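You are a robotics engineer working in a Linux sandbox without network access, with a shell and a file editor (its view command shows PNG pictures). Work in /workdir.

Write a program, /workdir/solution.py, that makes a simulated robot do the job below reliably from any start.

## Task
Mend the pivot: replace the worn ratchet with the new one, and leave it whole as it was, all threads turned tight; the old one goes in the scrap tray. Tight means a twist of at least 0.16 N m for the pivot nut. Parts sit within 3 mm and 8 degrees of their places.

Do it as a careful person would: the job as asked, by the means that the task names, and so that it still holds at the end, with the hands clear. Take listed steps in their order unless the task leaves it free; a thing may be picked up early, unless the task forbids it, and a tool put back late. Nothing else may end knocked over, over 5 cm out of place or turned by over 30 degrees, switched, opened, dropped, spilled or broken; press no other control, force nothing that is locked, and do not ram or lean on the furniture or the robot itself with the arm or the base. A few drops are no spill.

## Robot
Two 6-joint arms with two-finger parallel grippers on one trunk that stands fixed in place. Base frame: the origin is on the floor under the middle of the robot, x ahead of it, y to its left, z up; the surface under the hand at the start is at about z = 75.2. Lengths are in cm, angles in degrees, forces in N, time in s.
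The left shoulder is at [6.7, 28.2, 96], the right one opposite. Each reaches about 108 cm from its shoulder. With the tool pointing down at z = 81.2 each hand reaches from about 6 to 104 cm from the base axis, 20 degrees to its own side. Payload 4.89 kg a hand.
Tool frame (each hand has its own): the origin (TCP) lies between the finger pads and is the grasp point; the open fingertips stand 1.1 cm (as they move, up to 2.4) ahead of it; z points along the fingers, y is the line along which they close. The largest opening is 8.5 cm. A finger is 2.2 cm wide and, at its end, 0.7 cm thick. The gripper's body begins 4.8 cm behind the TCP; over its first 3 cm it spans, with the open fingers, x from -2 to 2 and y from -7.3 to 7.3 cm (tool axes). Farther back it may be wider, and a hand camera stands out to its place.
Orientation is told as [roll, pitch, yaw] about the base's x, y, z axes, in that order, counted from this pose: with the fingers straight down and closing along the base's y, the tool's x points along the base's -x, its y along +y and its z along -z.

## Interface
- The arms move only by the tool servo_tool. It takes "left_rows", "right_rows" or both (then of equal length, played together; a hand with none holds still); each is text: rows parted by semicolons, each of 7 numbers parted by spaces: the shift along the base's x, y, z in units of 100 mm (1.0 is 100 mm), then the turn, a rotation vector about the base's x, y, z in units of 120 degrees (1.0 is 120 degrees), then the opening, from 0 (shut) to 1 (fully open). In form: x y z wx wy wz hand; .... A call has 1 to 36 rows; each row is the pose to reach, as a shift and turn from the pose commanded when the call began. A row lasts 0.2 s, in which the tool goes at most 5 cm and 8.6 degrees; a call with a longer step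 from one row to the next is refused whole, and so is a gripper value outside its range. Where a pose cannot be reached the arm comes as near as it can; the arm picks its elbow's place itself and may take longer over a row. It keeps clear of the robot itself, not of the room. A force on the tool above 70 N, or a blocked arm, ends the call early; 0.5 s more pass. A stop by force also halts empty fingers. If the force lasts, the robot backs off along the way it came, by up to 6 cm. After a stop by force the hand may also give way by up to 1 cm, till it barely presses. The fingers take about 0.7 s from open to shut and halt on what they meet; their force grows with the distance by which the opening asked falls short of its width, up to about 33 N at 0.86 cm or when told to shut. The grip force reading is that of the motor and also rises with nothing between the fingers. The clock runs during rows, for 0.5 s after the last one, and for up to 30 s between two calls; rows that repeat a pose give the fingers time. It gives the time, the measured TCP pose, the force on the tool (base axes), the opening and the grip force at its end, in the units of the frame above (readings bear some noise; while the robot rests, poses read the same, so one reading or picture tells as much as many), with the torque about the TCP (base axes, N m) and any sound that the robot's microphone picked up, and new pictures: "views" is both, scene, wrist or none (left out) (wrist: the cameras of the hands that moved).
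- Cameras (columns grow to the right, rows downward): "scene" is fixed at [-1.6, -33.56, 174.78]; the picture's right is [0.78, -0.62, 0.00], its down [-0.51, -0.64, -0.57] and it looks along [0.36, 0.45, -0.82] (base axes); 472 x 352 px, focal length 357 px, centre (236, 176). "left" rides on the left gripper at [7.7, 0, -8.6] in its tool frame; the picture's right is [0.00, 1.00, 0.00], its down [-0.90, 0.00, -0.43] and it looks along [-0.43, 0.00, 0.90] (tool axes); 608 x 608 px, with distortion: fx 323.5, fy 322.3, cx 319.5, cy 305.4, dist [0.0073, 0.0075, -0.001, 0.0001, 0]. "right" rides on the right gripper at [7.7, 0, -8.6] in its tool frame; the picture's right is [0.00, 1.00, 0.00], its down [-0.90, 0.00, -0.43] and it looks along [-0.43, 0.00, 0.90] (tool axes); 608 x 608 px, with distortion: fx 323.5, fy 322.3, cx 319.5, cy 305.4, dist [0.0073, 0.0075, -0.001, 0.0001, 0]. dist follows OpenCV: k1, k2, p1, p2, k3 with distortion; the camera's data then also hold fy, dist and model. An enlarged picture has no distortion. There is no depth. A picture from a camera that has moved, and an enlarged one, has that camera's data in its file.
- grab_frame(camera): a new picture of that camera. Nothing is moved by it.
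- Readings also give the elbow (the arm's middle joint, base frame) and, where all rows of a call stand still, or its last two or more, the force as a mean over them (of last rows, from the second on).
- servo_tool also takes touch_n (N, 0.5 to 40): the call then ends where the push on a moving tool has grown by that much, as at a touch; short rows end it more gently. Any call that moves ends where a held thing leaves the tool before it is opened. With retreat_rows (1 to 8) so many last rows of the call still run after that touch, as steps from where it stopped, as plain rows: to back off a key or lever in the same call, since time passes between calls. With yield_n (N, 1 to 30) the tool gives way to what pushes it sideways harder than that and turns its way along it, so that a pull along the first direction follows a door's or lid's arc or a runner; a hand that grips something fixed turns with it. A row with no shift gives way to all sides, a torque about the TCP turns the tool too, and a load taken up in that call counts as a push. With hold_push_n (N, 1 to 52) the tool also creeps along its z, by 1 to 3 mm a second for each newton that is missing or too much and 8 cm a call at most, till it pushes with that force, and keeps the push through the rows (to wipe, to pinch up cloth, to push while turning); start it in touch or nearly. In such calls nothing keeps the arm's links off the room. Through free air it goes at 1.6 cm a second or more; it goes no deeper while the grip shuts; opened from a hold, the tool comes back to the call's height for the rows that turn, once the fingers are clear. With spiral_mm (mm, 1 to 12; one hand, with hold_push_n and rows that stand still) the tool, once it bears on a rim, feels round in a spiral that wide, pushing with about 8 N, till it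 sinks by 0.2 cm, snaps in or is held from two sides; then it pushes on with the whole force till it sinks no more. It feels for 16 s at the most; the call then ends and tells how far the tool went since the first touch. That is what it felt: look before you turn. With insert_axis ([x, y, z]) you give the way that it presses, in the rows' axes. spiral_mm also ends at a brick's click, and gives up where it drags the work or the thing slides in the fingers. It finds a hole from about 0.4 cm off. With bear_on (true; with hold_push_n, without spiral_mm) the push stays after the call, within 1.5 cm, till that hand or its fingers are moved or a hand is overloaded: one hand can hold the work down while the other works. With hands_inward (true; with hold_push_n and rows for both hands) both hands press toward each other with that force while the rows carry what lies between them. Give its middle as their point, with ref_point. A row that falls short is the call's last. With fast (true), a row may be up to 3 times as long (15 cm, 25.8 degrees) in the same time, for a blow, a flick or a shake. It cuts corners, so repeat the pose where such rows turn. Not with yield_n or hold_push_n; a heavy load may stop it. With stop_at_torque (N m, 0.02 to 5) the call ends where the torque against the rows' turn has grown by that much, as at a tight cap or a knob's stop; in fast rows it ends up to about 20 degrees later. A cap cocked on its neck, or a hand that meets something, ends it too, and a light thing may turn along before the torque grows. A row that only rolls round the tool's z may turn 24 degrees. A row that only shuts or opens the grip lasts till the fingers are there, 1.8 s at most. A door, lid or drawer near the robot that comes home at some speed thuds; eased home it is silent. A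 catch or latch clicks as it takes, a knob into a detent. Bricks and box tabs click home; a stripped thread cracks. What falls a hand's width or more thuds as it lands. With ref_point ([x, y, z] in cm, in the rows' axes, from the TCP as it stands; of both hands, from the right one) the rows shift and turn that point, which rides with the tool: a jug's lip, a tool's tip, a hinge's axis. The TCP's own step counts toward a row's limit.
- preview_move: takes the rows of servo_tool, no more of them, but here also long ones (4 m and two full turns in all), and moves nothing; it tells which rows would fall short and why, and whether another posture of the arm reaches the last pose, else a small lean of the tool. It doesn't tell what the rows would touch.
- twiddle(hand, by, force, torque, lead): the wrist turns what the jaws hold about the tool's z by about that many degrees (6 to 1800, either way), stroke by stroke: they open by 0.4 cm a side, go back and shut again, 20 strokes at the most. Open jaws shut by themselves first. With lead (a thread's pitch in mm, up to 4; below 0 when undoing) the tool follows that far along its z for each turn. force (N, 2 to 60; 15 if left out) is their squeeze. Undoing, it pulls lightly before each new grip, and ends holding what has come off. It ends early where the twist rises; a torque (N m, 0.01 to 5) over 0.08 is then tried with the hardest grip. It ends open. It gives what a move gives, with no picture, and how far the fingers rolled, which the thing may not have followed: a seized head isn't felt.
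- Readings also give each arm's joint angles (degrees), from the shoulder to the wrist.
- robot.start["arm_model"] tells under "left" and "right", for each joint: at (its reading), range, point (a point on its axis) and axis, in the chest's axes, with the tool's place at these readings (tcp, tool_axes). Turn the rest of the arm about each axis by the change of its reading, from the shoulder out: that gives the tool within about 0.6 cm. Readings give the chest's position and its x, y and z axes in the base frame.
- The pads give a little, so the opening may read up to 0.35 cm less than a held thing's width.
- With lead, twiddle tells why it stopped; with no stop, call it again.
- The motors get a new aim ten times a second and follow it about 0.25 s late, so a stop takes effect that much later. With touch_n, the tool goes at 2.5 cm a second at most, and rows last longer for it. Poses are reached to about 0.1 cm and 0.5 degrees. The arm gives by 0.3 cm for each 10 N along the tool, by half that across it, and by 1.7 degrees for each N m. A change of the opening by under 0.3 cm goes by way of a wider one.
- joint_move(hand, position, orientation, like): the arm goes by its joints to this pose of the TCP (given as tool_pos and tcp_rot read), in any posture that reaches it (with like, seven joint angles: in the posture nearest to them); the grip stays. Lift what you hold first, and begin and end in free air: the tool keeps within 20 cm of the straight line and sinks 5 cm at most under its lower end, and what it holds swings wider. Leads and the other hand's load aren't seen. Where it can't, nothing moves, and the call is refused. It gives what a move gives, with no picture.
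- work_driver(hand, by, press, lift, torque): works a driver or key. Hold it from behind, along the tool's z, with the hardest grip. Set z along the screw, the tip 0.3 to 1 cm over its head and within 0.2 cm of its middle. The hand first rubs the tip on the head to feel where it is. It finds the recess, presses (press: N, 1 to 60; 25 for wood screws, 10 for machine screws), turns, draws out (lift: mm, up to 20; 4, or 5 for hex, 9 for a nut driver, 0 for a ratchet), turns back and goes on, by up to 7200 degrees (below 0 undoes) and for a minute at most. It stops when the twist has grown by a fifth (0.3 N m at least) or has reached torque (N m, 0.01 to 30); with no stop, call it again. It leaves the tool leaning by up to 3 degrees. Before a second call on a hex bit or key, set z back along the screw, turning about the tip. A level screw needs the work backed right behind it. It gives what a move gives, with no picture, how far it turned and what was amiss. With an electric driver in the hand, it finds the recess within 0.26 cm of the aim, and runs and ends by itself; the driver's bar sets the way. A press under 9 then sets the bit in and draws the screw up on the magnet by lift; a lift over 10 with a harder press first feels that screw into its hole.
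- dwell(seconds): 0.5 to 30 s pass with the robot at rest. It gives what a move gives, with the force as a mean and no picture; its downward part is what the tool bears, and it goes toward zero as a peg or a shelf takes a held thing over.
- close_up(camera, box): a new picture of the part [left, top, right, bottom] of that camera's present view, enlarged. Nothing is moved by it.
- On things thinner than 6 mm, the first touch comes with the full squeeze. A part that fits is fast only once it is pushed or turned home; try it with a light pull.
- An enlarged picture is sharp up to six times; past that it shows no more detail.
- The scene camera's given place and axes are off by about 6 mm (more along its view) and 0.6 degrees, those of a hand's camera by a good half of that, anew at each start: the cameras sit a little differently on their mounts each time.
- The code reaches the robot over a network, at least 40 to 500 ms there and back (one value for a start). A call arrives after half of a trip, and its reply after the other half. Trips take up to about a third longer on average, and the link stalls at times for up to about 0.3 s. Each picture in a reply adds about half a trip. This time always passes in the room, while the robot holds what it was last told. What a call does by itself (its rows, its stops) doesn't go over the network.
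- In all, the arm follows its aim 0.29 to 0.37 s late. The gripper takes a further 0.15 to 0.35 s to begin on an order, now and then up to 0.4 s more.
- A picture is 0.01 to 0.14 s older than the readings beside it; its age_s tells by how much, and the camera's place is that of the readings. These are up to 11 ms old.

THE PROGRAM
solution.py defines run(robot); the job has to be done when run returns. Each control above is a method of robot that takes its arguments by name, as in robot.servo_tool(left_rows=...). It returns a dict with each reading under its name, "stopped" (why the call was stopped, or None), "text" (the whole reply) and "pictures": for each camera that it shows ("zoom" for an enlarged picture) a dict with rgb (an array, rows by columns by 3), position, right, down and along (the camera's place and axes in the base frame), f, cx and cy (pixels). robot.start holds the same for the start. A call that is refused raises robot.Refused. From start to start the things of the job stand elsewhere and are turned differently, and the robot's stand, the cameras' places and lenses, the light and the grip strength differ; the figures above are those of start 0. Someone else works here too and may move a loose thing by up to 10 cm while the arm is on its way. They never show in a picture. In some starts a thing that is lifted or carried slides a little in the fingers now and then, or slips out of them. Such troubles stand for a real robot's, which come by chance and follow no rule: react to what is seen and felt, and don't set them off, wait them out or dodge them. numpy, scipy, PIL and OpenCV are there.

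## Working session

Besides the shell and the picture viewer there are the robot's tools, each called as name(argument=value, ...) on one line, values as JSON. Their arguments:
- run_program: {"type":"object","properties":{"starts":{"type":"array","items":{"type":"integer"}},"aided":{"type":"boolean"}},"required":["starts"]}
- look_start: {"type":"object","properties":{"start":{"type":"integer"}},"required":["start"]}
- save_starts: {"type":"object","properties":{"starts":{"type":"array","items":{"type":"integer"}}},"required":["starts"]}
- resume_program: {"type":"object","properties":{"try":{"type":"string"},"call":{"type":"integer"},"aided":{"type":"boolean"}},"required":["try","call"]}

Start 0 reads:
clock: 0.0
left_tool_pos: [46.91, 30.68, 121.38]
left_tcp_rot: [0.0, 0.0, 0.0]
left_ft_force: [0.0, -0.4, 0.1]
left_wrist_torque: [0.03, -0.01, -0.02]
left_opening: 8.52
left_grip_force: 0.1
left_joint angles: [-3.0, -11.0, 0.0, 89.4, 78.4, 90.0, -2.9]
left_elbow: [-2.16, 40.82, 138.11]
right_tool_pos: [36.47, -13.25, 127.14]
right_tcp_rot: [0.0, 0.0, 0.0]
right_ft_force: [-0.9, -0.2, -0.4]
right_wrist_torque: [0.01, 0.03, 0.01]
right_opening: 8.5
right_grip_force: 0.1
right_joint angles: [24.7, -9.7, 0.0, 79.6, 70.0, 90.0, 24.7]
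right_elbow: [-0.69, -44.32, 138.02]
chest position: [-0.02, -0.01, 95.99]
chest axes: [[1.0, 0.0, 0.0], [0.0, 1.0, 0.0], [0.0, 0.0, 1.0]]
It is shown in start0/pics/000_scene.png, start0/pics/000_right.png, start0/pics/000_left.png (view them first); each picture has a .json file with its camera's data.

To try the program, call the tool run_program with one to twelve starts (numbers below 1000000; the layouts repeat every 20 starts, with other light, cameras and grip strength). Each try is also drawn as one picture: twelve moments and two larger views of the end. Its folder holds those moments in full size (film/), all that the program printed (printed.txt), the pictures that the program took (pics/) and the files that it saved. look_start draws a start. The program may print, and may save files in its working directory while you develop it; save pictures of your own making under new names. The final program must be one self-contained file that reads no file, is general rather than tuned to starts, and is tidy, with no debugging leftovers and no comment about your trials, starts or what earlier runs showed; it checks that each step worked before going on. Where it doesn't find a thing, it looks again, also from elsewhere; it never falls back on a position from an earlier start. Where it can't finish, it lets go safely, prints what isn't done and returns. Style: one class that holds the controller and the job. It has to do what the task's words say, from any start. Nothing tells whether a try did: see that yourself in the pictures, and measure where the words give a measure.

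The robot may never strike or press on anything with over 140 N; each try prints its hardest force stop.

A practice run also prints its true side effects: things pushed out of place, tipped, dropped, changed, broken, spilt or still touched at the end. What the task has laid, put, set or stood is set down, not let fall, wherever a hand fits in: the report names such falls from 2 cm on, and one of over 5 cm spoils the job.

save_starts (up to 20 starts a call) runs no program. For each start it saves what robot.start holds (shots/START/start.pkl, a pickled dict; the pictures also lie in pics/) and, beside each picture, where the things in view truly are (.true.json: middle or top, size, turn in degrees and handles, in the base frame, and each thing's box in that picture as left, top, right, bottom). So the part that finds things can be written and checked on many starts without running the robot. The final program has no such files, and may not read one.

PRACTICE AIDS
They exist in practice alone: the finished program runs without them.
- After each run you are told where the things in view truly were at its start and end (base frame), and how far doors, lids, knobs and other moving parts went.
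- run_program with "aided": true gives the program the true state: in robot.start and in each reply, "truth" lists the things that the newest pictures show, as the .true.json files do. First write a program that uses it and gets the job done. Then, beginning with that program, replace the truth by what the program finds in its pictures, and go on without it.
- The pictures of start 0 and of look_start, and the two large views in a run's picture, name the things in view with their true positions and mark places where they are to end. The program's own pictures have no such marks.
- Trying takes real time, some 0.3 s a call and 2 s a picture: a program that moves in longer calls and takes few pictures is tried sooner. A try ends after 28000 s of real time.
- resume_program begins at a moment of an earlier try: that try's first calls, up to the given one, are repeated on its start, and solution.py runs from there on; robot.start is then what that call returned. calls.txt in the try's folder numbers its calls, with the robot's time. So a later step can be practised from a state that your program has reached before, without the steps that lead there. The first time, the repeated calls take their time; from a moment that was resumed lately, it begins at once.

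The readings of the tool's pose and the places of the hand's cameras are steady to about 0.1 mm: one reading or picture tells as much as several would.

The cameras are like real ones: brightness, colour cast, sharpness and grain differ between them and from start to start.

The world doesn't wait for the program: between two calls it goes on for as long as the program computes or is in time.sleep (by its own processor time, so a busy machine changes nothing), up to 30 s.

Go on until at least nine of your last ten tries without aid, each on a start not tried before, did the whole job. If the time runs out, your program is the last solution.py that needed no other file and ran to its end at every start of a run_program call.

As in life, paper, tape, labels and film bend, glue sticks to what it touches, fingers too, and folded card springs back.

```bash
cd /workdir; ls -laR . | head -50; for f in start0/pics/*.json; do echo $f; cat $f; echo; done; nproc; free -g; python3 -c "import cv2, scipy, numpy; print(cv2.__version__, scipy.__version__, numpy.__version__)"
```

```text
.:
total 16
drwxr-xr-x  4 agent agent 4096 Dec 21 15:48 .
drwxr-xr-x 22 root  root  4096 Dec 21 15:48 ..
drwxr-xr-x  2 agent agent 4096 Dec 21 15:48 pics
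drwxr-xr-x  3 agent agent 4096 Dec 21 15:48 start0

./pics:
total 8
drwxr-xr-x 2 agent agent 4096 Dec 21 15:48 .
drwxr-xr-x 4 agent agent 4096 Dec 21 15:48 ..

./start0:
total 12
drwxr-xr-x 3 agent agent 4096 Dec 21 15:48 .
drwxr-xr-x 4 agent agent 4096 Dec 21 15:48 ..
drwxr-xr-x 2 agent agent 4096 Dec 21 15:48 pics

./start0/pics:
total 1124
drwxr-xr-x 2 agent agent   4096 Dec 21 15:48 .
drwxr-xr-x 3 agent agent   4096 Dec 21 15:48 ..
-rw-r--r-- 1 agent agent    268 Jan  1  1970 000_left.json
-rw-r--r-- 1 agent agent 442363 Jan  1  1970 000_left.png
-rw-r--r-- 1 agent agent    272 Jan  1  1970 000_right.json
-rw-r--r-- 1 agent agent 419957 Jan  1  1970 000_right.png
-rw-r--r-- 1 agent agent    195 Jan  1  1970 000_scene.json
-rw-r--r-- 1 agent agent 266032 Jan  1  1970 000_scene.png
start0/pics/000_left.json
{"position": [39.28, 30.59, 129.93], "right": [-0.0009, 1.0, 0.0004], "down": [0.903, 0.0005, 0.4296], "along": [0.4296, 0.0008, -0.903], "f": 323.5, "cx": 319.5, "cy": 305.4, "fy": 322.3, "dist": [0.0073, 0.0075, -0.001, 0.0001, 0], "model": "radial", "age_s": 0.036}
start0/pics/000_right.json
{"position": [28.76, -13.34, 135.73], "right": [-0.0004, 1.0, 0.0012], "down": [0.9033, -0.0001, 0.4291], "along": [0.4291, 0.0013, -0.9033], "f": 323.5, "cx": 319.5, "cy": 305.4, "fy": 322.3, "dist": [0.0073, 0.0075, -0.001, 0.0001, 0], "model": "radial", "age_s": 0.047}
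start0/pics/000_scene.json
{"position": [-1.6, -33.56, 174.78], "right": [0.783, -0.6221, 0.0], "down": [-0.5108, -0.6429, -0.5708], "along": [0.3551, 0.4469, -0.8211], "f": 357.2, "cx": 236.0, "cy": 176.0, "age_s": 0.045}
2
               total        used        free      shared  buff/cache   available
Mem:               3           0           3           0           0           3
Swap:              0           0           0
4.12.0 1.16.1 2.3.5
```

View /workdir/start0/pics/000_scene.png

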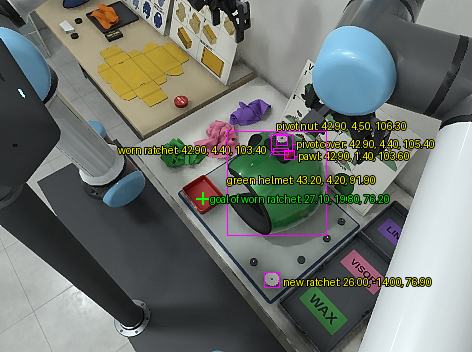

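View /workdir/start0/pics/000_right.png

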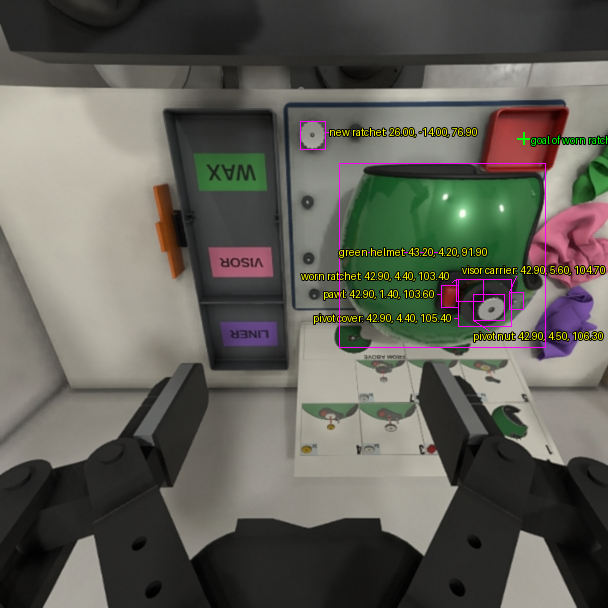

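View /workdir/start0/pics/000_left.png

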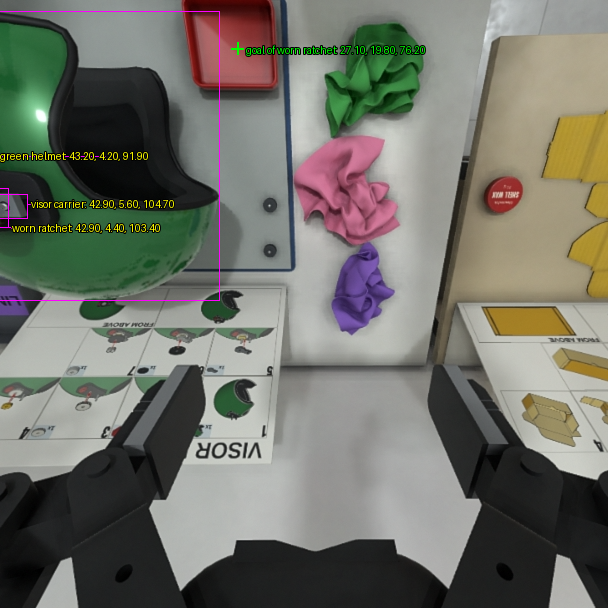

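save_starts(starts=[0,1,2,3,4,5,6,7,8,9,10,11,12,13,14,15,16,17,18,19])

```text
shots/0: start.pkl, pics/000_scene.true.json, pics/000_right.true.json, pics/000_left.true.json
shots/1: start.pkl, pics/000_scene.true.json, pics/000_right.true.json, pics/000_left.true.json
shots/2: start.pkl, pics/000_scene.true.json, pics/000_right.true.json, pics/000_left.true.json
shots/3: start.pkl, pics/000_scene.true.json, pics/000_right.true.json, pics/000_left.true.json
shots/4: start.pkl, pics/000_scene.true.json, pics/000_right.true.json, pics/000_left.true.json
shots/5: start.pkl, pics/000_scene.true.json, pics/000_right.true.json, pics/000_left.true.json
shots/6: start.pkl, pics/000_scene.true.json, pics/000_right.true.json, pics/000_left.true.json
shots/7: start.pkl, pics/000_scene.true.json, pics/000_right.true.json, pics/000_left.true.json
shots/8: start.pkl, pics/000_scene.true.json, pics/000_right.true.json, pics/000_left.true.json
shots/9: start.pkl, pics/000_scene.true.json, pics/000_right.true.json, pics/000_left.true.json
shots/10: start.pkl, pics/000_scene.true.json, pics/000_right.true.json, pics/000_left.true.json
shots/11: start.pkl, pics/000_scene.true.json, pics/000_right.true.json, pics/000_left.true.json
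shots/12: start.pkl, pics/000_scene.true.json, pics/000_right.true.json, pics/000_left.true.json
shots/13: start.pkl, pics/000_scene.true.json, pics/000_right.true.json, pics/000_left.true.json
shots/14: start.pkl, pics/000_scene.true.json, pics/000_right.true.json, pics/000_left.true.json
shots/15: start.pkl, pics/000_scene.true.json, pics/000_right.true.json, pics/000_left.true.json
shots/16: start.pkl, pics/000_scene.true.json, pics/000_right.true.json, pics/000_left.true.json
shots/17: start.pkl, pics/000_scene.true.json, pics/000_right.true.json, pics/000_left.true.json
shots/18: start.pkl, pics/000_scene.true.json, pics/000_right.true.json, pics/000_left.true.json
shots/19: start.pkl, pics/000_scene.true.json, pics/000_right.true.json, pics/000_left.true.json
```

```bash
cd /workdir; ls -R shots/0; cat shots/0/pics/000_scene.true.json; echo; cat shots/0/pics/000_right.true.json; echo; python3 -c "
import pickle
d=pickle.load(open('shots/0/start.pkl','rb'))
for k,v in d.items():
    if k=='pictures':
        for c,p in v.items(): print(c,{a:(b.shape if hasattr(b,'shape') else b) for a,b in p.items()})
    else: print(k,':',v)
"
```

```text
shots/0:
pics
start.pkl

shots/0/pics:
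000_left.json
000_left.png
000_left.true.json
000_right.json
000_right.png
000_right.true.json
000_scene.json
000_scene.png
000_scene.true.json
{"time_s": 0.0, "things": [{"name": "new ratchet", "centre": [26.0, -14.0, 76.9], "size": [4.0, 4.0, 0.7], "yaw": -90.0, "tilt": 0, "foot_top_z": [76.6, 77.3], "box": [264, 272, 279, 287]}, {"name": "visor carrier", "centre": [42.9, 5.6, 104.7], "size": [5.7, 3.2, 0.7], "yaw": -90.0, "tilt": 1, "foot_top_z": [104.3, 105.1]}, {"name": "pivot cover", "centre": [42.9, 4.4, 105.4], "size": [5.2, 5.2, 0.7], "yaw": -90.0, "tilt": 1, "foot_top_z": [105.0, 105.8], "box": [271, 134, 292, 151]}, {"name": "pawl", "centre": [42.9, 1.4, 103.6], "size": [1.4, 2.3, 0.9], "yaw": -90.0, "tilt": 1, "foot_top_z": [103.1, 104.1], "box": [284, 150, 294, 159]}, {"name": "pivot nut", "centre": [42.9, 4.5, 106.3], "size": [2.6, 2.6, 1.1], "yaw": -90.0, "tilt": 1, "foot_top_z": [105.7, 106.9], "box": [276, 135, 287, 145]}, {"name": "worn ratchet", "centre": [42.9, 4.4, 103.4], "size": [4.0, 4.0, 0.7], "yaw": -90.0, "tilt": 1, "foot_top_z": [103.0, 103.8], "box": [273, 148, 288, 154]}, {"name": "scrap tray", "top": [27.1, 19.8, 76.2], "size": [10.4, 8.4], "yaw": -90.0}, {"name": "green helmet", "centre": [43.2, 4.2, 91.9], "size": [28.3, 25.9, 29.6], "yaw": -90.0, "tilt": 1, "foot_top_z": [76.6, 107.1], "box": [227, 131, 326, 235]}]}
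{"time_s": 0.0, "things": [{"name": "new ratchet", "centre": [26.0, -14.0, 76.9], "size": [4.0, 4.0, 0.7], "yaw": -90.0, "tilt": 0, "foot_top_z": [76.6, 77.3], "box": [300, 121, 325, 149]}, {"name": "visor carrier", "centre": [42.9, 5.6, 104.7], "size": [5.7, 3.2, 0.7], "yaw": -90.0, "tilt": 1, "foot_top_z": [104.3, 105.1], "box": [509, 292, 523, 309]}, {"name": "pivot cover", "centre": [42.9, 4.4, 105.4], "size": [5.2, 5.2, 0.7], "yaw": -90.0, "tilt": 1, "foot_top_z": [105.0, 105.8], "box": [458, 279, 511, 326]}, {"name": "pawl", "centre": [42.9, 1.4, 103.6], "size": [1.4, 2.3, 0.9], "yaw": -90.0, "tilt": 1, "foot_top_z": [103.1, 104.1], "box": [441, 285, 458, 307]}, {"name": "pivot nut", "centre": [42.9, 4.5, 106.3], "size": [2.6, 2.6, 1.1], "yaw": -90.0, "tilt": 1, "foot_top_z": [105.7, 106.9], "box": [473, 294, 504, 320]}, {"name": "worn ratchet", "centre": [42.9, 4.4, 103.4], "size": [4.0, 4.0, 0.7], "yaw": -90.0, "tilt": 1, "foot_top_z": [103.0, 103.8], "box": [456, 279, 483, 301]}, {"name": "scrap tray", "top": [27.1, 19.8, 76.2], "size": [10.4, 8.4], "yaw": -90.0}, {"name": "green helmet", "centre": [43.2, 4.2, 91.9], "size": [28.3, 25.9, 29.6], "yaw": -90.0, "tilt": 1, "foot_top_z": [76.6, 107.1], "box": [339, 163, 545, 347]}]}
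stopped : None
text : clock: 0.0
left_tool_pos: [46.91, 30.68, 121.38]
left_tcp_rot: [0.0, 0.0, 0.0]
left_ft_force: [0.0, -0.4, 0.1]
left_wrist_torque: [0.03, -0.01, -0.02]
left_opening: 8.52
left_grip_force: 0.1
left_joint angles: [-3.0, -11.0, 0.0, 89.4, 78.4, 90.0, -2.9]
left_elbow: [-2.16, 40.82, 138.11]
right_tool_pos: [36.47, -13.25, 127.14]
right_tcp_rot: [0.0, 0.0, 0.0]
right_ft_force: [-0.9, -0.2, -0.4]
right_wrist_torque: [0.01, 0.03, 0.01]
right_opening: 8.5
right_grip_force: 0.1
right_joint angles: [24.7, -9.7, 0.0, 79.6, 70.0, 90.0, 24.7]
right_elbow: [-0.69, -44.32, 138.02]
chest position: [-0.02, -0.01, 95.99]
chest axes: [[1.0, 0.0, 0.0], [0.0, 1.0, 0.0], [0.0, 0.0, 1.0]]
clock : 0.0
left_tool_pos : [46.91, 30.68, 121.38]
left_tcp_rot : [0.0, 0.0, 0.0]
left_ft_force : [0.0, -0.4, 0.1]
left_wrist_torque : [0.03, -0.01, -0.02]
left_opening : 8.52
left_grip_force : 0.1
left_joint angles : [-3.0, -11.0, 0.0, 89.4, 78.4, 90.0, -2.9]
left_elbow : [-2.16, 40.82, 138.11]
right_tool_pos : [36.47, -13.25, 127.14]
right_tcp_rot : [0.0, 0.0, 0.0]
right_ft_force : [-0.9, -0.2, -0.4]
right_wrist_torque : [0.01, 0.03, 0.01]
right_opening : 8.5
right_grip_force : 0.1
right_joint angles : [24.7, -9.7, 0.0, 79.6, 70.0, 90.0, 24.7]
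right_elbow : [-0.69, -44.32, 138.02]
chest position : [-0.02, -0.01, 95.99]
chest axes : [[1.0, 0.0, 0.0], [0.0, 1.0, 0.0], [0.0, 0.0, 1.0]]
scene {'position': (3,), 'right': (3,), 'down': (3,), 'along': (3,), 'f': 357.2, 'cx': 236.0, 'cy': 176.0, 'age_s': 0.045, 'rgb': (352, 472, 3)}
right {'position': (3,), 'right': (3,), 'down': (3,), 'along': (3,), 'f': 323.5, 'cx': 319.5, 'cy': 305.4, 'fy': 322.3, 'dist': (5,), 'model': 'radial', 'age_s': 0.047, 'rgb': (608, 608, 3)}
left {'position': (3,), 'right': (3,), 'down': (3,), 'along': (3,), 'f': 323.5, 'cx': 319.5, 'cy': 305.4, 'fy': 322.3, 'dist': (5,), 'model': 'radial', 'age_s': 0.036, 'rgb': (608, 608, 3)}
arm_model : {'left': {'at': [-2.95, -11.02, 0.0, 89.39, 78.38, 89.97, -2.93], 'range': [[-170.0, 170.0], [-95.0, 112.0], [0.0, 0.0], [2.0, 164.0], [-66.0, 273.0], [-170.0, 170.0], [-175.0, 175.0]], 'point': [[6.0, 42.0, 0.0], [6.71, 28.22, 0.0], [6.71, 28.22, 0.0], [-2.08, 40.88, 41.72], [36.26, 42.86, 49.62], [36.92, 30.18, 49.62], [46.91, 30.69, 39.63]], 'axis': [[0.0, 0.0, -1.0], [-0.0515, 0.9987, 0.0], [0.0, 0.0, 0.0], [-0.0515, 0.9987, 0.0], [0.0515, -0.9987, 0.0], [0.9987, 0.0515, 0.0003], [-0.0003, 0.0005, 1.0]], 'slides': [False, False, False, False, False, False, False], 'tcp': [46.91, 30.68, 25.42], 'tool_axes': [[-1.0, -0.0003, -0.0003], [-0.0003, 1.0, -0.0005], [0.0003, -0.0005, -1.0]]}, 'right': {'at': [24.68, -9.66, 0.0, 79.63, 69.97, 90.0, 24.68], 'range': [[-170.0, 170.0], [-95.0, 112.0], [0.0, 0.0], [2.0, 164.0], [-66.0, 273.0], [-170.0, 170.0], [-175.0, 175.0]], 'point': [[6.0, -42.0, 0.0], [0.24, -29.46, 0.0], [0.24, -29.46, 0.0], [-0.77, -44.34, 41.9], [32.69, -28.96, 55.32], [27.39, -17.42, 55.32], [36.47, -13.25, 45.32]], 'axis': [[0.0, 0.0, 1.0], [-0.4176, 0.9087, 0.0], [0.0, 0.0, 0.0], [-0.4176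, 0.9087, 0.0], [0.4176, -0.9087, 0.0], [-0.9087, -0.4176, 0.0], [0.0, 0.0, -1.0]], 'slides': [False, False, False, False, False, False, False], 'tcp': [36.47, -13.25, 31.12], 'tool_axes': [[-1.0, 0.0, 0.0], [0.0, 1.0, 0.0], [0.0, 0.0, -1.0]]}}
```

```bash
cd /workdir; mkdir -p v; python3 -c "
import pickle,numpy as np,cv2
ims=[]
for s in range(20):
    d=pickle.load(open(f'shots/{s}/start.pkl','rb'))
    im=d['pictures']['scene']['rgb'][...,::-1].copy()
    im=cv2.resize(im,(472,352))
    cv2.putText(im,str(s),(5,25),0,0.9,(0,0,255),2)
    ims.append(im)
    print(s,d['left_tool_pos'],d['right_tool_pos'],d['chest position'],d['pictures']['scene']['position'],d['pictures']['scene']['rgb'].shape,d['pictures']['left']['rgb'].shape,d['pictures']['left']['f'])
cv2.imwrite('v/scenes_a.png',np.vstack([np.hstack(ims[i*4:i*4+4]) for i in range(0,3)]))
cv2.imwrite('v/scenes_b.png',np.vstack([np.hstack(ims[i*4:i*4+4]) for i in range(3,5)]))
"
```

```text
0 [46.91, 30.68, 121.38] [36.47, -13.25, 127.14] [-0.02, -0.01, 95.99] [ -1.6  -33.56 174.78] (352, 472, 3) (608, 608, 3) 323.5
1 [37.01, 11.71, 126.61] [50.36, -24.61, 122.84] [0.01, 0.0, 95.99] [ 12.65  79.89 123.11] (352, 472, 3) (608, 608, 3) 323.5
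2 [37.86, 8.53, 129.07] [43.55, -35.29, 124.11] [0.01, -0.0, 95.99] [  2.25 -75.22 154.53] (352, 472, 3) (608, 608, 3) 323.5
3 [35.48, 15.72, 130.84] [44.25, -17.16, 122.95] [0.0, 0.01, 96.0] [ -5.18  38.43 172.75] (352, 472, 3) (608, 608, 3) 323.5
4 [43.73, 18.29, 125.48] [37.65, -9.41, 128.57] [0.0, -0.01, 95.99] [  8.67  84.99 120.45] (352, 472, 3) (608, 608, 3) 323.5
5 [35.76, 15.07, 126.99] [48.43, -28.23, 123.44] [0.01, -0.02, 96.0] [ -4.53  34.13 172.  ] (352, 472, 3) (608, 608, 3) 323.5
6 [37.94, 8.08, 129.6] [46.91, -30.66, 126.71] [0.01, 0.01, 95.99] [ -4.9   31.66 168.01] (352, 472, 3) (608, 608, 3) 323.5
7 [50.68, 23.96, 121.04] [51.87, -21.28, 120.93] [0.0, -0.0, 96.02] [ -3.77 115.59 130.29] (352, 472, 3) (608, 608, 3) 323.5
8 [48.51, 28.08, 121.35] [37.24, -10.96, 129.33] [0.01, 0.0, 96.01] [ -2.12  80.64 128.26] (352, 472, 3) (608, 608, 3) 323.5
9 [35.51, 15.63, 127.55] [50.06, -25.23, 123.77] [0.0, 0.0, 96.0] [-20.47 100.3  137.42] (352, 472, 3) (608, 608, 3) 323.5
10 [48.92, 27.38, 124.85] [37.44, -10.15, 127.76] [0.01, -0.0, 95.99] [ 12.97  71.38 156.58] (352, 472, 3) (608, 608, 3) 323.5
11 [45.26, 14.13, 123.66] [43.49, -18.95, 123.18] [-0.01, -0.0, 96.0] [  6.49  79.04 121.29] (352, 472, 3) (608, 608, 3) 323.5
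12 [36.58, 12.88, 129.58] [41.54, -22.82, 127.54] [-0.01, -0.03, 96.0] [  4.44 -66.63 151.69] (352, 472, 3) (608, 608, 3) 323.5
13 [45.44, 13.53, 118.85] [35.11, -16.51, 129.87] [-0.01, -0.01, 96.0] [  5.04  76.81 127.83] (352, 472, 3) (608, 608, 3) 323.5
14 [45.77, 12.42, 118.82] [41.92, -22.2, 126.02] [0.0, -0.01, 95.99] [ 17.61  80.77 124.82] (352, 472, 3) (608, 608, 3) 323.5
15 [37.41, 10.29, 130.05] [50.32, -24.75, 122.55] [0.0, 0.01, 95.99] [  1.83  75.16 123.4 ] (352, 472, 3) (608, 608, 3) 323.5
16 [42.69, 20.65, 127.14] [35.45, -15.82, 130.85] [0.02, -0.0, 95.98] [  0.99  40.37 172.56] (352, 472, 3) (608, 608, 3) 323.5
17 [42.6, 20.86, 123.91] [42.12, -21.83, 126.23] [0.02, 0.02, 95.99] [ 10.56  80.15 122.68] (352, 472, 3) (608, 608, 3) 323.5
18 [35.75, 15.03, 129.32] [42.34, -21.36, 128.22] [0.01, -0.0, 96.01] [  4.58  77.89 122.03] (352, 472, 3) (608, 608, 3) 323.5
19 [45.7, 12.73, 122.61] [35.39, -15.95, 129.96] [-0.01, 0.01, 95.99] [ -1.48  75.83 120.35] (352, 472, 3) (608, 608, 3) 323.5
```

View /workdir/v/scenes_a.png

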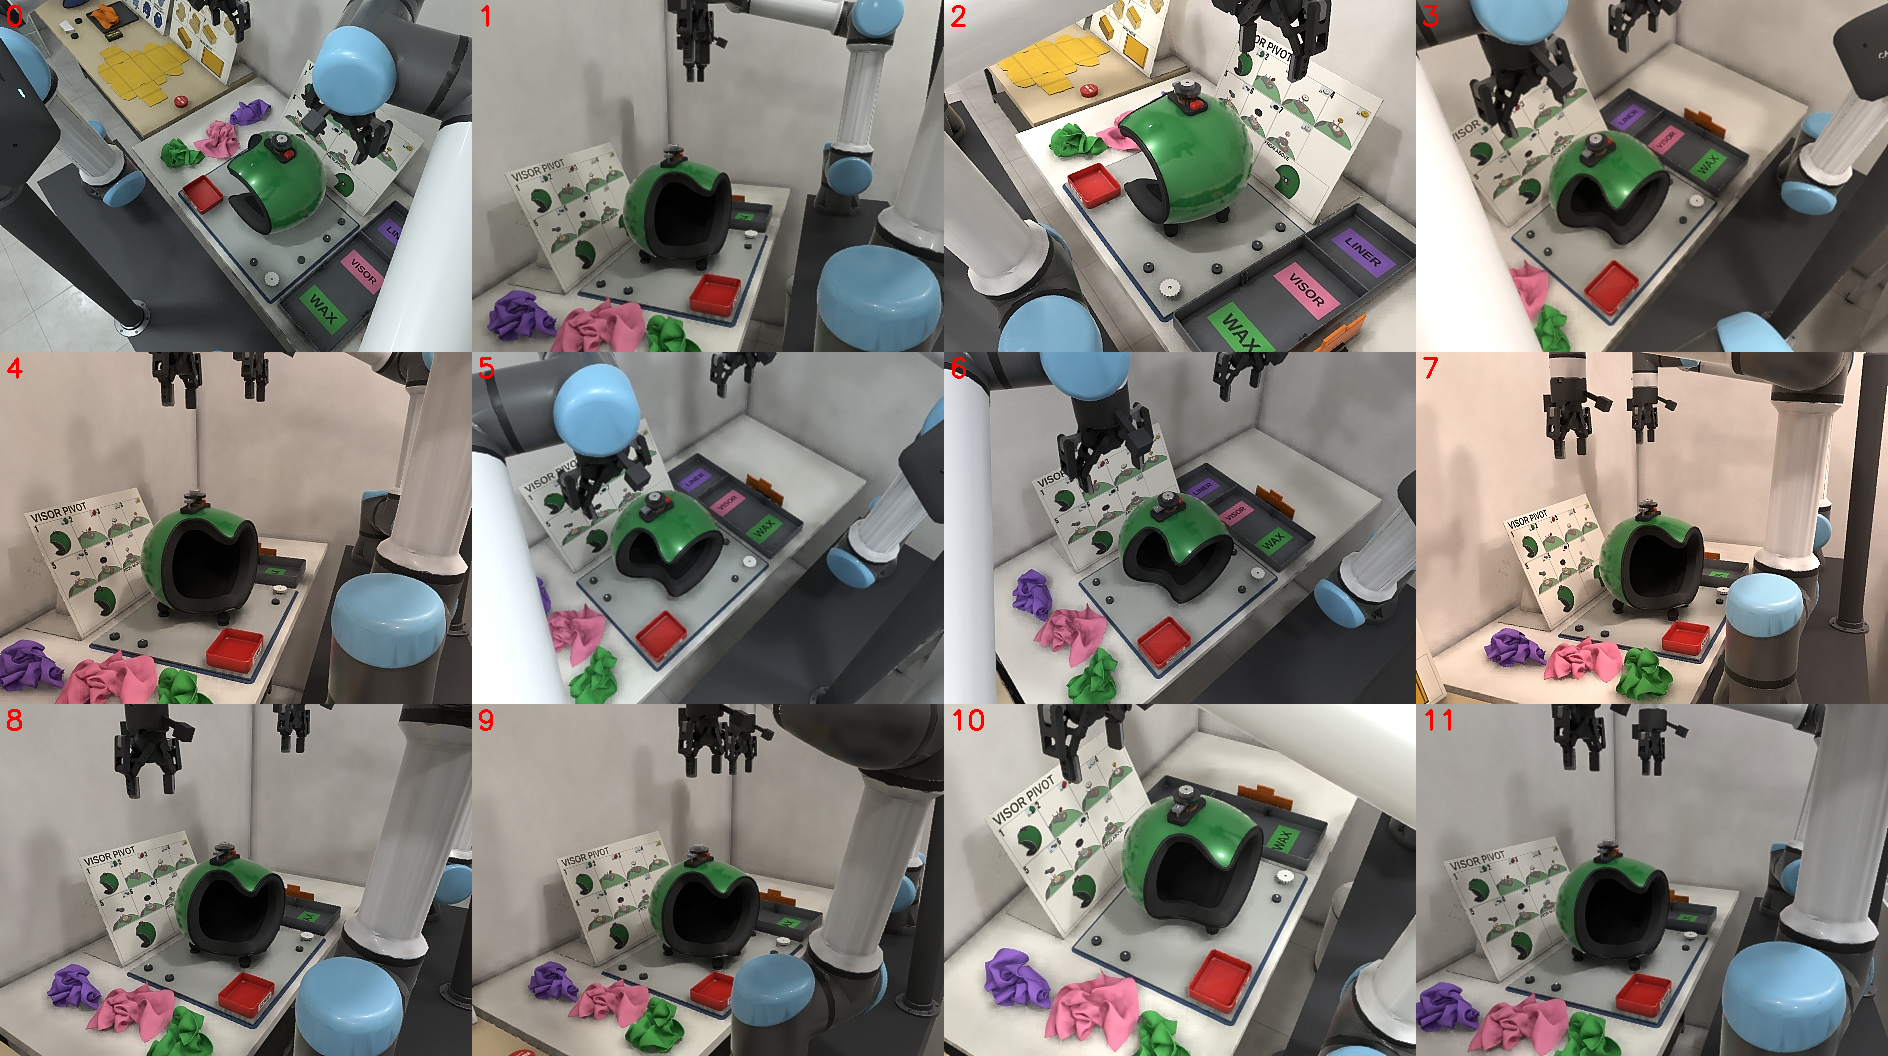

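```bash
cd /workdir; python3 -c "
import json
for s in range(20):
    t={}
    for c in ['scene','left','right']:
        for th in json.load(open(f'shots/{s}/pics/000_{c}.true.json'))['things']: t[th['name']]=th
    print('---',s)
    for n in sorted(t):
        th=t[n]; print('   ',n,th.get('centre',th.get('top')),th['size'],th['yaw'],th.get('tilt'),th.get('foot_top_z'))
"
```

```text
--- 0
    green helmet [43.2, 4.2, 91.9] [28.3, 25.9, 29.6] -90.0 1 [76.6, 107.1]
    new ratchet [26.0, -14.0, 76.9] [4.0, 4.0, 0.7] -90.0 0 [76.6, 77.3]
    pawl [42.9, 1.4, 103.6] [1.4, 2.3, 0.9] -90.0 1 [103.1, 104.1]
    pivot cover [42.9, 4.4, 105.4] [5.2, 5.2, 0.7] -90.0 1 [105.0, 105.8]
    pivot nut [42.9, 4.5, 106.3] [2.6, 2.6, 1.1] -90.0 1 [105.7, 106.9]
    scrap tray [27.1, 19.8, 76.2] [10.4, 8.4] -90.0 None None
    visor carrier [42.9, 5.6, 104.7] [5.7, 3.2, 0.7] -90.0 1 [104.3, 105.1]
    worn ratchet [42.9, 4.4, 103.4] [4.0, 4.0, 0.7] -90.0 1 [103.0, 103.8]
--- 1
    green helmet [48.2, -0.8, 91.9] [28.3, 25.9, 29.6] -90.0 1 [76.6, 107.1]
    new ratchet [31.0, -19.0, 76.9] [4.0, 4.0, 0.7] -90.0 0 [76.6, 77.3]
    pawl [47.9, -3.6, 103.6] [1.4, 2.3, 0.9] -90.0 1 [103.1, 104.1]
    pivot cover [47.9, -0.6, 105.4] [5.2, 5.2, 0.7] -90.0 1 [105.0, 105.8]
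    pivot nut [47.9, -0.5, 106.3] [2.6, 2.6, 1.1] -90.0 1 [105.7, 106.9]
    scrap tray [32.1, 14.8, 76.2] [10.4, 8.4] -90.0 None None
    visor carrier [47.9, 0.6, 104.7] [5.7, 3.2, 0.7] -90.0 1 [104.3, 105.1]
    worn ratchet [47.9, -0.6, 103.4] [4.0, 4.0, 0.7] -90.0 1 [103.0, 103.8]
--- 2
    green helmet [48.2, -10.8, 91.9] [28.3, 25.9, 29.6] -90.0 1 [76.6, 107.1]
    new ratchet [31.0, -29.0, 76.9] [4.0, 4.0, 0.7] -90.0 0 [76.6, 77.3]
    pawl [47.9, -13.6, 103.6] [1.4, 2.3, 0.9] -90.0 1 [103.1, 104.1]
    pivot cover [47.9, -10.6, 105.4] [5.2, 5.2, 0.7] -90.0 1 [105.0, 105.8]
    pivot nut [47.9, -10.5, 106.3] [2.6, 2.6, 1.1] -90.0 1 [105.7, 106.9]
    scrap tray [32.1, 4.8, 76.2] [10.4, 8.4] -90.0 None None
    visor carrier [47.9, -9.4, 104.7] [5.7, 3.2, 0.7] -90.0 1 [104.3, 105.1]
    worn ratchet [47.9, -10.6, 103.4] [4.0, 4.0, 0.7] -90.0 1 [103.0, 103.8]
--- 3
    green helmet [43.2, -0.8, 91.9] [28.3, 25.9, 29.6] -90.0 1 [76.6, 107.1]
    new ratchet [26.0, -19.0, 76.9] [4.0, 4.0, 0.7] -90.0 0 [76.6, 77.3]
    pawl [42.9, -3.6, 103.6] [1.4, 2.3, 0.9] -90.0 1 [103.1, 104.1]
    pivot cover [42.9, -0.6, 105.4] [5.2, 5.2, 0.7] -90.0 1 [105.0, 105.8]
    pivot nut [42.9, -0.5, 106.3] [2.6, 2.6, 1.1] -90.0 1 [105.7, 106.9]
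    scrap tray [27.1, 14.8, 76.2] [10.4, 8.4] -90.0 None None
    visor carrier [42.9, 0.6, 104.7] [5.7, 3.2, 0.7] -90.0 1 [104.3, 105.1]
    worn ratchet [42.9, -0.6, 103.4] [4.0, 4.0, 0.7] -90.0 1 [103.0, 103.8]
--- 4
    green helmet [48.2, 4.2, 91.9] [28.3, 25.9, 29.6] -90.0 1 [76.6, 107.1]
    new ratchet [31.0, -14.0, 76.9] [4.0, 4.0, 0.7] -90.0 0 [76.6, 77.3]
    pawl [47.9, 1.4, 103.6] [1.4, 2.3, 0.9] -90.0 1 [103.1, 104.1]
    pivot cover [47.9, 4.4, 105.4] [5.2, 5.2, 0.7] -90.0 1 [105.0, 105.8]
    pivot nut [47.9, 4.5, 106.3] [2.6, 2.6, 1.1] -90.0 1 [105.7, 106.9]
    scrap tray [32.1, 19.8, 76.2] [10.4, 8.4] -90.0 None None
    visor carrier [47.9, 5.6, 104.7] [5.7, 3.2, 0.7] -90.0 1 [104.3, 105.1]
    worn ratchet [47.9, 4.4, 103.4] [4.0, 4.0, 0.7] -90.0 1 [103.0, 103.8]
--- 5
    green helmet [48.2, -0.8, 91.9] [28.3, 25.9, 29.6] -90.0 1 [76.6, 107.1]
    new ratchet [31.0, -19.0, 76.9] [4.0, 4.0, 0.7] -90.0 0 [76.6, 77.3]
    pawl [47.9, -3.6, 103.6] [1.4, 2.3, 0.9] -90.0 1 [103.1, 104.1]
    pivot cover [47.9, -0.6, 105.4] [5.2, 5.2, 0.7] -90.0 1 [105.0, 105.8]
    pivot nut [47.9, -0.5, 106.3] [2.6, 2.6, 1.1] -90.0 1 [105.7, 106.9]
    scrap tray [32.1, 14.8, 76.2] [10.4, 8.4] -90.0 None None
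    visor carrier [47.9, 0.6, 104.7] [5.7, 3.2, 0.7] -90.0 1 [104.3, 105.1]
    worn ratchet [47.9, -0.6, 103.4] [4.0, 4.0, 0.7] -90.0 1 [103.0, 103.8]
--- 6
    green helmet [48.2, -10.8, 91.9] [28.3, 25.9, 29.6] -90.0 1 [76.6, 107.1]
    new ratchet [31.0, -29.0, 76.9] [4.0, 4.0, 0.7] -90.0 0 [76.6, 77.3]
    pawl [47.9, -13.6, 103.6] [1.4, 2.3, 0.9] -90.0 1 [103.1, 104.1]
    pivot cover [47.9, -10.6, 105.4] [5.2, 5.2, 0.7] -90.0 1 [105.0, 105.8]
    pivot nut [47.9, -10.5, 106.3] [2.6, 2.6, 1.1] -90.0 1 [105.7, 106.9]
    scrap tray [32.1, 4.8, 76.2] [10.4, 8.4] -90.0 None None
    visor carrier [47.9, -9.4, 104.7] [5.7, 3.2, 0.7] -90.0 1 [104.3, 105.1]
    worn ratchet [47.9, -10.6, 103.4] [4.0, 4.0, 0.7] -90.0 1 [103.0, 103.8]
--- 7
    green helmet [43.2, -0.8, 91.9] [28.3, 25.9, 29.6] -90.0 1 [76.6, 107.1]
    new ratchet [26.0, -19.0, 76.9] [4.0, 4.0, 0.7] -90.0 0 [76.6, 77.3]
    pawl [42.9, -3.6, 103.6] [1.4, 2.3, 0.9] -90.0 1 [103.1, 104.1]
    pivot cover [42.9, -0.6, 105.4] [5.2, 5.2, 0.7] -90.0 1 [105.0, 105.8]
    pivot nut [42.9, -0.5, 106.3] [2.6, 2.6, 1.1] -90.0 1 [105.7, 106.9]
    scrap tray [27.1, 14.8, 76.2] [10.4, 8.4] -90.0 None None
    visor carrier [42.9, 0.6, 104.7] [5.7, 3.2, 0.7] -90.0 1 [104.3, 105.1]
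    worn ratchet [42.9, -0.6, 103.4] [4.0, 4.0, 0.7] -90.0 1 [103.0, 103.8]
--- 8
    green helmet [48.2, 4.2, 91.9] [28.3, 25.9, 29.6] -90.0 1 [76.6, 107.1]
    new ratchet [31.0, -14.0, 76.9] [4.0, 4.0, 0.7] -90.0 0 [76.6, 77.3]
    pawl [47.9, 1.4, 103.6] [1.4, 2.3, 0.9] -90.0 1 [103.1, 104.1]
    pivot cover [47.9, 4.4, 105.4] [5.2, 5.2, 0.7] -90.0 1 [105.0, 105.8]
    pivot nut [47.9, 4.5, 106.3] [2.6, 2.6, 1.1] -90.0 1 [105.7, 106.9]
    scrap tray [32.1, 19.8, 76.2] [10.4, 8.4] -90.0 None None
    visor carrier [47.9, 5.6, 104.7] [5.7, 3.2, 0.7] -90.0 1 [104.3, 105.1]
    worn ratchet [47.9, 4.4, 103.4] [4.0, 4.0, 0.7] -90.0 1 [103.0, 103.8]
--- 9
    green helmet [48.2, -0.8, 91.9] [28.3, 25.9, 29.6] -90.0 1 [76.6, 107.1]
    new ratchet [31.0, -19.0, 76.9] [4.0, 4.0, 0.7] -90.0 0 [76.6, 77.3]
    pawl [47.9, -3.6, 103.6] [1.4, 2.3, 0.9] -90.0 1 [103.1, 104.1]
    pivot cover [47.9, -0.6, 105.4] [5.2, 5.2, 0.7] -90.0 1 [105.0, 105.8]
    pivot nut [47.9, -0.5, 106.3] [2.6, 2.6, 1.1] -90.0 1 [105.7, 106.9]
    scrap tray [32.1, 14.8, 76.2] [10.4, 8.4] -90.0 None None
    visor carrier [47.9, 0.6, 104.7] [5.7, 3.2, 0.7] -90.0 1 [104.3, 105.1]
    worn ratchet [47.9, -0.6, 103.4] [4.0, 4.0, 0.7] -90.0 1 [103.0, 103.8]
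--- 10
    green helmet [48.2, 4.2, 91.9] [28.3, 25.9, 29.6] -90.0 1 [76.6, 107.1]
    new ratchet [31.0, -14.0, 76.9] [4.0, 4.0, 0.7] -90.0 0 [76.6, 77.3]
    pawl [47.9, 1.4, 103.6] [1.4, 2.3, 0.9] -90.0 1 [103.1, 104.1]
    pivot cover [47.9, 4.4, 105.4] [5.2, 5.2, 0.7] -90.0 1 [105.0, 105.8]
    pivot nut [47.9, 4.5, 106.3] [2.6, 2.6, 1.1] -90.0 1 [105.7, 106.9]
    scrap tray [32.1, 19.8, 76.2] [10.4, 8.4] -90.0 None None
    visor carrier [47.9, 5.6, 104.7] [5.7, 3.2, 0.7] -90.0 1 [104.3, 105.1]
    worn ratchet [47.9, 4.4, 103.4] [4.0, 4.0, 0.7] -90.0 1 [103.0, 103.8]
--- 11
    green helmet [48.2, -0.8, 91.9] [28.3, 25.9, 29.6] -90.0 1 [76.6, 107.1]
    new ratchet [31.0, -19.0, 76.9] [4.0, 4.0, 0.7] -90.0 0 [76.6, 77.3]
    pawl [47.9, -3.6, 103.6] [1.4, 2.3, 0.9] -90.0 1 [103.1, 104.1]
    pivot cover [47.9, -0.6, 105.4] [5.2, 5.2, 0.7] -90.0 1 [105.0, 105.8]
    pivot nut [47.9, -0.5, 106.3] [2.6, 2.6, 1.1] -90.0 1 [105.7, 106.9]
    scrap tray [32.1, 14.8, 76.2] [10.4, 8.4] -90.0 None None
    visor carrier [47.9, 0.6, 104.7] [5.7, 3.2, 0.7] -90.0 1 [104.3, 105.1]
    worn ratchet [47.9, -0.6, 103.4] [4.0, 4.0, 0.7] -90.0 1 [103.0, 103.8]
--- 12
    green helmet [48.2, -0.8, 91.9] [28.3, 25.9, 29.6] -90.0 1 [76.6, 107.1]
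    new ratchet [31.0, -19.0, 76.9] [4.0, 4.0, 0.7] -90.0 0 [76.6, 77.3]
    pawl [47.9, -3.6, 103.6] [1.4, 2.3, 0.9] -90.0 1 [103.1, 104.1]
    pivot cover [47.9, -0.6, 105.4] [5.2, 5.2, 0.7] -90.0 1 [105.0, 105.8]
    pivot nut [47.9, -0.5, 106.3] [2.6, 2.6, 1.1] -90.0 1 [105.7, 106.9]
    scrap tray [32.1, 14.8, 76.2] [10.4, 8.4] -90.0 None None
    visor carrier [47.9, 0.7, 104.7] [5.7, 3.2, 0.7] -90.0 1 [104.3, 105.1]
    worn ratchet [47.9, -0.6, 103.4] [4.0, 4.0, 0.7] -90.0 1 [103.0, 103.8]
--- 13
    green helmet [48.2, -0.8, 91.9] [28.3, 25.9, 29.6] -90.0 1 [76.6, 107.1]
    new ratchet [31.0, -19.0, 76.9] [4.0, 4.0, 0.7] -90.0 0 [76.6, 77.3]
    pawl [47.9, -3.6, 103.6] [1.4, 2.3, 0.9] -90.0 1 [103.1, 104.1]
    pivot cover [47.9, -0.6, 105.4] [5.2, 5.2, 0.7] -90.0 1 [105.0, 105.8]
    pivot nut [47.9, -0.5, 106.3] [2.6, 2.6, 1.1] -90.0 1 [105.7, 106.9]
    scrap tray [32.1, 14.8, 77.2] [11.0, 9.0, 2.8] -90.0 0 [75.8, 78.6]
    visor carrier [47.9, 0.6, 104.7] [5.7, 3.2, 0.7] -90.0 1 [104.3, 105.1]
    worn ratchet [47.9, -0.6, 103.4] [4.0, 4.0, 0.7] -90.0 1 [103.0, 103.8]
--- 14
    green helmet [48.2, -0.8, 91.9] [28.3, 25.9, 29.6] -90.0 1 [76.6, 107.1]
    new ratchet [31.0, -19.0, 76.9] [4.0, 4.0, 0.7] -90.0 0 [76.6, 77.3]
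    pawl [47.9, -3.6, 103.6] [1.4, 2.3, 0.9] -90.0 1 [103.1, 104.1]
    pivot cover [47.9, -0.6, 105.4] [5.2, 5.2, 0.7] -90.0 1 [105.0, 105.8]
    pivot nut [47.9, -0.5, 106.3] [2.6, 2.6, 1.1] -90.0 1 [105.7, 106.9]
    scrap tray [32.1, 14.8, 77.2] [11.0, 9.0, 2.8] -90.0 0 [75.8, 78.6]
    visor carrier [47.9, 0.6, 104.7] [5.7, 3.2, 0.7] -90.0 1 [104.3, 105.1]
    worn ratchet [47.9, -0.6, 103.4] [4.0, 4.0, 0.7] -90.0 1 [103.0, 103.8]
--- 15
    green helmet [48.2, -0.8, 91.9] [28.3, 25.9, 29.6] -90.0 1 [76.6, 107.1]
    new ratchet [31.0, -19.0, 76.9] [4.0, 4.0, 0.7] -90.0 0 [76.6, 77.3]
    pawl [47.9, -3.6, 103.6] [1.4, 2.3, 0.9] -90.0 1 [103.1, 104.1]
    pivot cover [47.9, -0.6, 105.4] [5.2, 5.2, 0.7] -90.0 1 [105.0, 105.8]
    pivot nut [47.9, -0.5, 106.3] [2.6, 2.6, 1.1] -90.0 1 [105.7, 106.9]
    scrap tray [32.1, 14.8, 76.2] [10.4, 8.4] -90.0 None None
    visor carrier [47.9, 0.6, 104.7] [5.7, 3.2, 0.7] -90.0 1 [104.3, 105.1]
    worn ratchet [47.9, -0.6, 103.4] [4.0, 4.0, 0.7] -90.0 1 [103.0, 103.8]
--- 16
    green helmet [48.2, -0.8, 91.9] [28.3, 25.9, 29.6] -90.0 1 [76.6, 107.1]
    new ratchet [31.0, -19.0, 76.9] [4.0, 4.0, 0.7] -90.0 0 [76.6, 77.3]
    pawl [47.9, -3.6, 103.6] [1.4, 2.3, 0.9] -90.0 1 [103.1, 104.1]
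    pivot cover [47.9, -0.6, 105.4] [5.2, 5.2, 0.7] -90.0 1 [105.0, 105.8]
    pivot nut [47.9, -0.5, 106.3] [2.6, 2.6, 1.1] -90.0 1 [105.7, 106.9]
    scrap tray [32.1, 14.8, 76.2] [10.4, 8.4] -90.0 None None
    visor carrier [47.9, 0.6, 104.7] [5.7, 3.2, 0.7] -90.0 1 [104.3, 105.1]
    worn ratchet [47.9, -0.6, 103.4] [4.0, 4.0, 0.7] -90.0 1 [103.0, 103.8]
--- 17
    green helmet [48.2, -0.8, 91.9] [28.3, 25.9, 29.6] -90.0 1 [76.6, 107.1]
    new ratchet [31.0, -19.0, 76.9] [4.0, 4.0, 0.7] -90.0 0 [76.6, 77.3]
    pawl [47.9, -3.6, 103.6] [1.4, 2.3, 0.9] -90.0 1 [103.1, 104.1]
    pivot cover [47.9, -0.6, 105.4] [5.2, 5.2, 0.7] -90.0 1 [105.0, 105.8]
    pivot nut [47.9, -0.5, 106.3] [2.6, 2.6, 1.1] -90.0 1 [105.7, 106.9]
    scrap tray [32.1, 14.8, 76.2] [10.4, 8.4] -90.0 None None
    visor carrier [47.9, 0.6, 104.7] [5.7, 3.2, 0.7] -90.0 1 [104.3, 105.1]
    worn ratchet [47.9, -0.6, 103.4] [4.0, 4.0, 0.7] -90.0 1 [103.0, 103.8]
--- 18
    green helmet [48.2, -0.8, 91.9] [28.3, 25.9, 29.6] -90.0 1 [76.6, 107.1]
    new ratchet [31.0, -19.0, 76.9] [4.0, 4.0, 0.7] -90.0 0 [76.6, 77.3]
    pawl [47.9, -3.6, 103.6] [1.4, 2.3, 0.9] -90.0 1 [103.1, 104.1]
    pivot cover [47.9, -0.6, 105.4] [5.2, 5.2, 0.7] -90.0 1 [105.0, 105.8]
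    pivot nut [47.9, -0.5, 106.3] [2.6, 2.6, 1.1] -90.0 1 [105.7, 106.9]
    scrap tray [32.1, 14.8, 76.2] [10.4, 8.4] -90.0 None None
    visor carrier [47.9, 0.6, 104.7] [5.7, 3.2, 0.7] -90.0 1 [104.3, 105.1]
    worn ratchet [47.9, -0.6, 103.4] [4.0, 4.0, 0.7] -90.0 1 [103.0, 103.8]
--- 19
    green helmet [48.2, -0.8, 91.9] [28.3, 25.9, 29.6] -90.0 1 [76.6, 107.1]
    new ratchet [31.0, -19.0, 76.9] [4.0, 4.0, 0.7] -90.0 0 [76.6, 77.3]
    pawl [47.9, -3.6, 103.6] [1.4, 2.3, 0.9] -90.0 1 [103.1, 104.1]
    pivot cover [47.9, -0.6, 105.4] [5.2, 5.2, 0.7] -90.0 1 [105.0, 105.8]
    pivot nut [47.9, -0.5, 106.3] [2.6, 2.6, 1.1] -90.0 1 [105.7, 106.9]
    scrap tray [32.1, 14.8, 76.2] [10.4, 8.4] -90.0 None None
    visor carrier [47.9, 0.6, 104.7] [5.7, 3.2, 0.7] -90.0 1 [104.3, 105.1]
    worn ratchet [47.9, -0.6, 103.4] [4.0, 4.0, 0.7] -90.0 1 [103.0, 103.8]
```

```bash
cd /workdir; mkdir -p dev; cat > dev/base.py <<'EOF'
import numpy as np, cv2, pickle
from scipy.spatial.transform import Rotation as Rot
R0 = np.diag([-1.0, 1.0, -1.0])
def ori(roll=0, pitch=0, yaw=0):
    return Rot.from_euler('xyz', [roll, pitch, yaw], degrees=True).as_matrix() @ R0
class B:
    def __init__(s, robot):
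        s.r = robot; s.last = dict(robot.start); s.n = 0
        s.open = {h: min(1, s.last[h+'_opening']/8.5) for h in ('left','right')}
    def pos(s, h): return np.array(s.last[h+'_tool_pos'], float)
    def R(s, h): return ori(*s.last[h+'_tcp_rot'])
    def call(s, name, **k):
        o = getattr(s.r, name)(**k)
        s.last.update(o)
        return o
    def show(s, h, tag=''):
        l = s.last
        print(tag, 't=%.1f'%l['clock'], l[h+'_tool_pos'], l[h+'_tcp_rot'], 'F', l[h+'_ft_force'], 'T', l[h+'_wrist_torque'], 'o', l[h+'_opening'], 'g', l[h+'_grip_force'], 'stop', l.get('stopped'))
    def go(s, h, p=None, R=None, op=None, step=3.0, astep=7.0, hold=0, **k):
        p0, Rs = s.pos(h), s.R(h)
        p = p0 if p is None else np.array(p, float)
        R = Rs if R is None else R
        if op is not None: s.open[h] = op/8.5
        d = p - p0; w = np.degrees(Rot.from_matrix(R @ Rs.T).as_rotvec())
        n = int(max(1, np.ceil(np.linalg.norm(d)/step), np.ceil(np.linalg.norm(w)/astep)))
        if n + hold > 36:
            s.go(h, p0 + d/2, Rot.from_rotvec(np.radians(w/2)).as_matrix() @ Rs, None, step, astep, 0, **k)
            return s.go(h, p, R, None, step, astep, hold, **k)
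        fr = [(i+1)/n for i in range(n)] + [1.0]*hold
        rows = ';'.join(' '.join('%.5f'%v for v in [*(d*f/10), *(w*f/120), s.open[h]]) for f in fr)
        return s.call('servo_tool', **{h+'_rows': rows}, **k)
    def snap(s, cam, name, box=None):
        o = s.r.close_up(camera=cam, box=[int(v) for v in box]) if box is not None else s.r.grab_frame(camera=cam)
        p = o['pictures']['zoom' if box is not None else cam]
        cv2.imwrite(name+'.png', p['rgb'][..., ::-1])
        pickle.dump({**p, 'read': {k: v for k, v in s.last.items() if k not in ('pictures','arm_model')}}, open(name+'.pkl', 'wb'))
        return p
    def zoom_at(s, cam, name, pic, P, half):
        u = proj(pic, P)
        return s.snap(cam, name, [u[0]-half, u[1]-half, u[0]+half, u[1]+half])
def proj(p, P):
    d = np.array(P, float) - p['position']
    z = d @ p['along']
    return np.stack([p['cx'] + p['f']*(d @ p['right'])/z, p['cy'] + p.get('fy', p['f'])*(d @ p['down'])/z], -1)
def truth(o, name):
    t = o['truth']
    if isinstance(t, dict): t = t.get('things', t)
    for x in t:
        if x['name'] == name: return x
EOF
cat > dev/e1.py <<'EOF'
def run(robot):
    b = B(robot)
    print(robot.start.get('truth'))
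    P = np.array([42.9, 4.45, 105.0])
    b.go('left', [40, 40, 122])
    b.go('right', [44, -12, 118], ori(0, -35, 0)); b.show('right')
    p = b.snap('right', 'sheet0')
    b.go('right', [55, 0, 117], ori(0, -15, 0)); b.show('right')
    p = b.snap('right', 'sheet1')
    print(b.last['text'])
    b.snap('right', 'sheet1z', [100, 50, 550, 500])
    b.go('right', P + [0, 0, 12], ori(0, 0, 0))
    for i, yaw in enumerate([0, 45, 90, -45, -90]):
        b.go('right', P + [0, 0, 7], ori(0, 0, yaw)); b.show('right')
        p = b.snap('right', 'piv%d' % i)
        b.zoom_at('right', 'piv%dz' % i, p, P - [0, 0, 0.5], 90)
    b.go('right', P + [0, 0, 12], ori(0, 0, 0))
    b.go('right', [33, -16, 117])
    b.go('right', [30, -16, 95])
    p = b.snap('right', 'mat0')
    b.go('right', [26, -14, 84])
    p = b.snap('right', 'mat1')
    b.zoom_at('right', 'mat1z', p, [26, -14, 76.9], 60)
    b.go('right', [30, -16, 117])
EOF
cat dev/base.py dev/e1.py > solution.py
```

```text
(no output)
```

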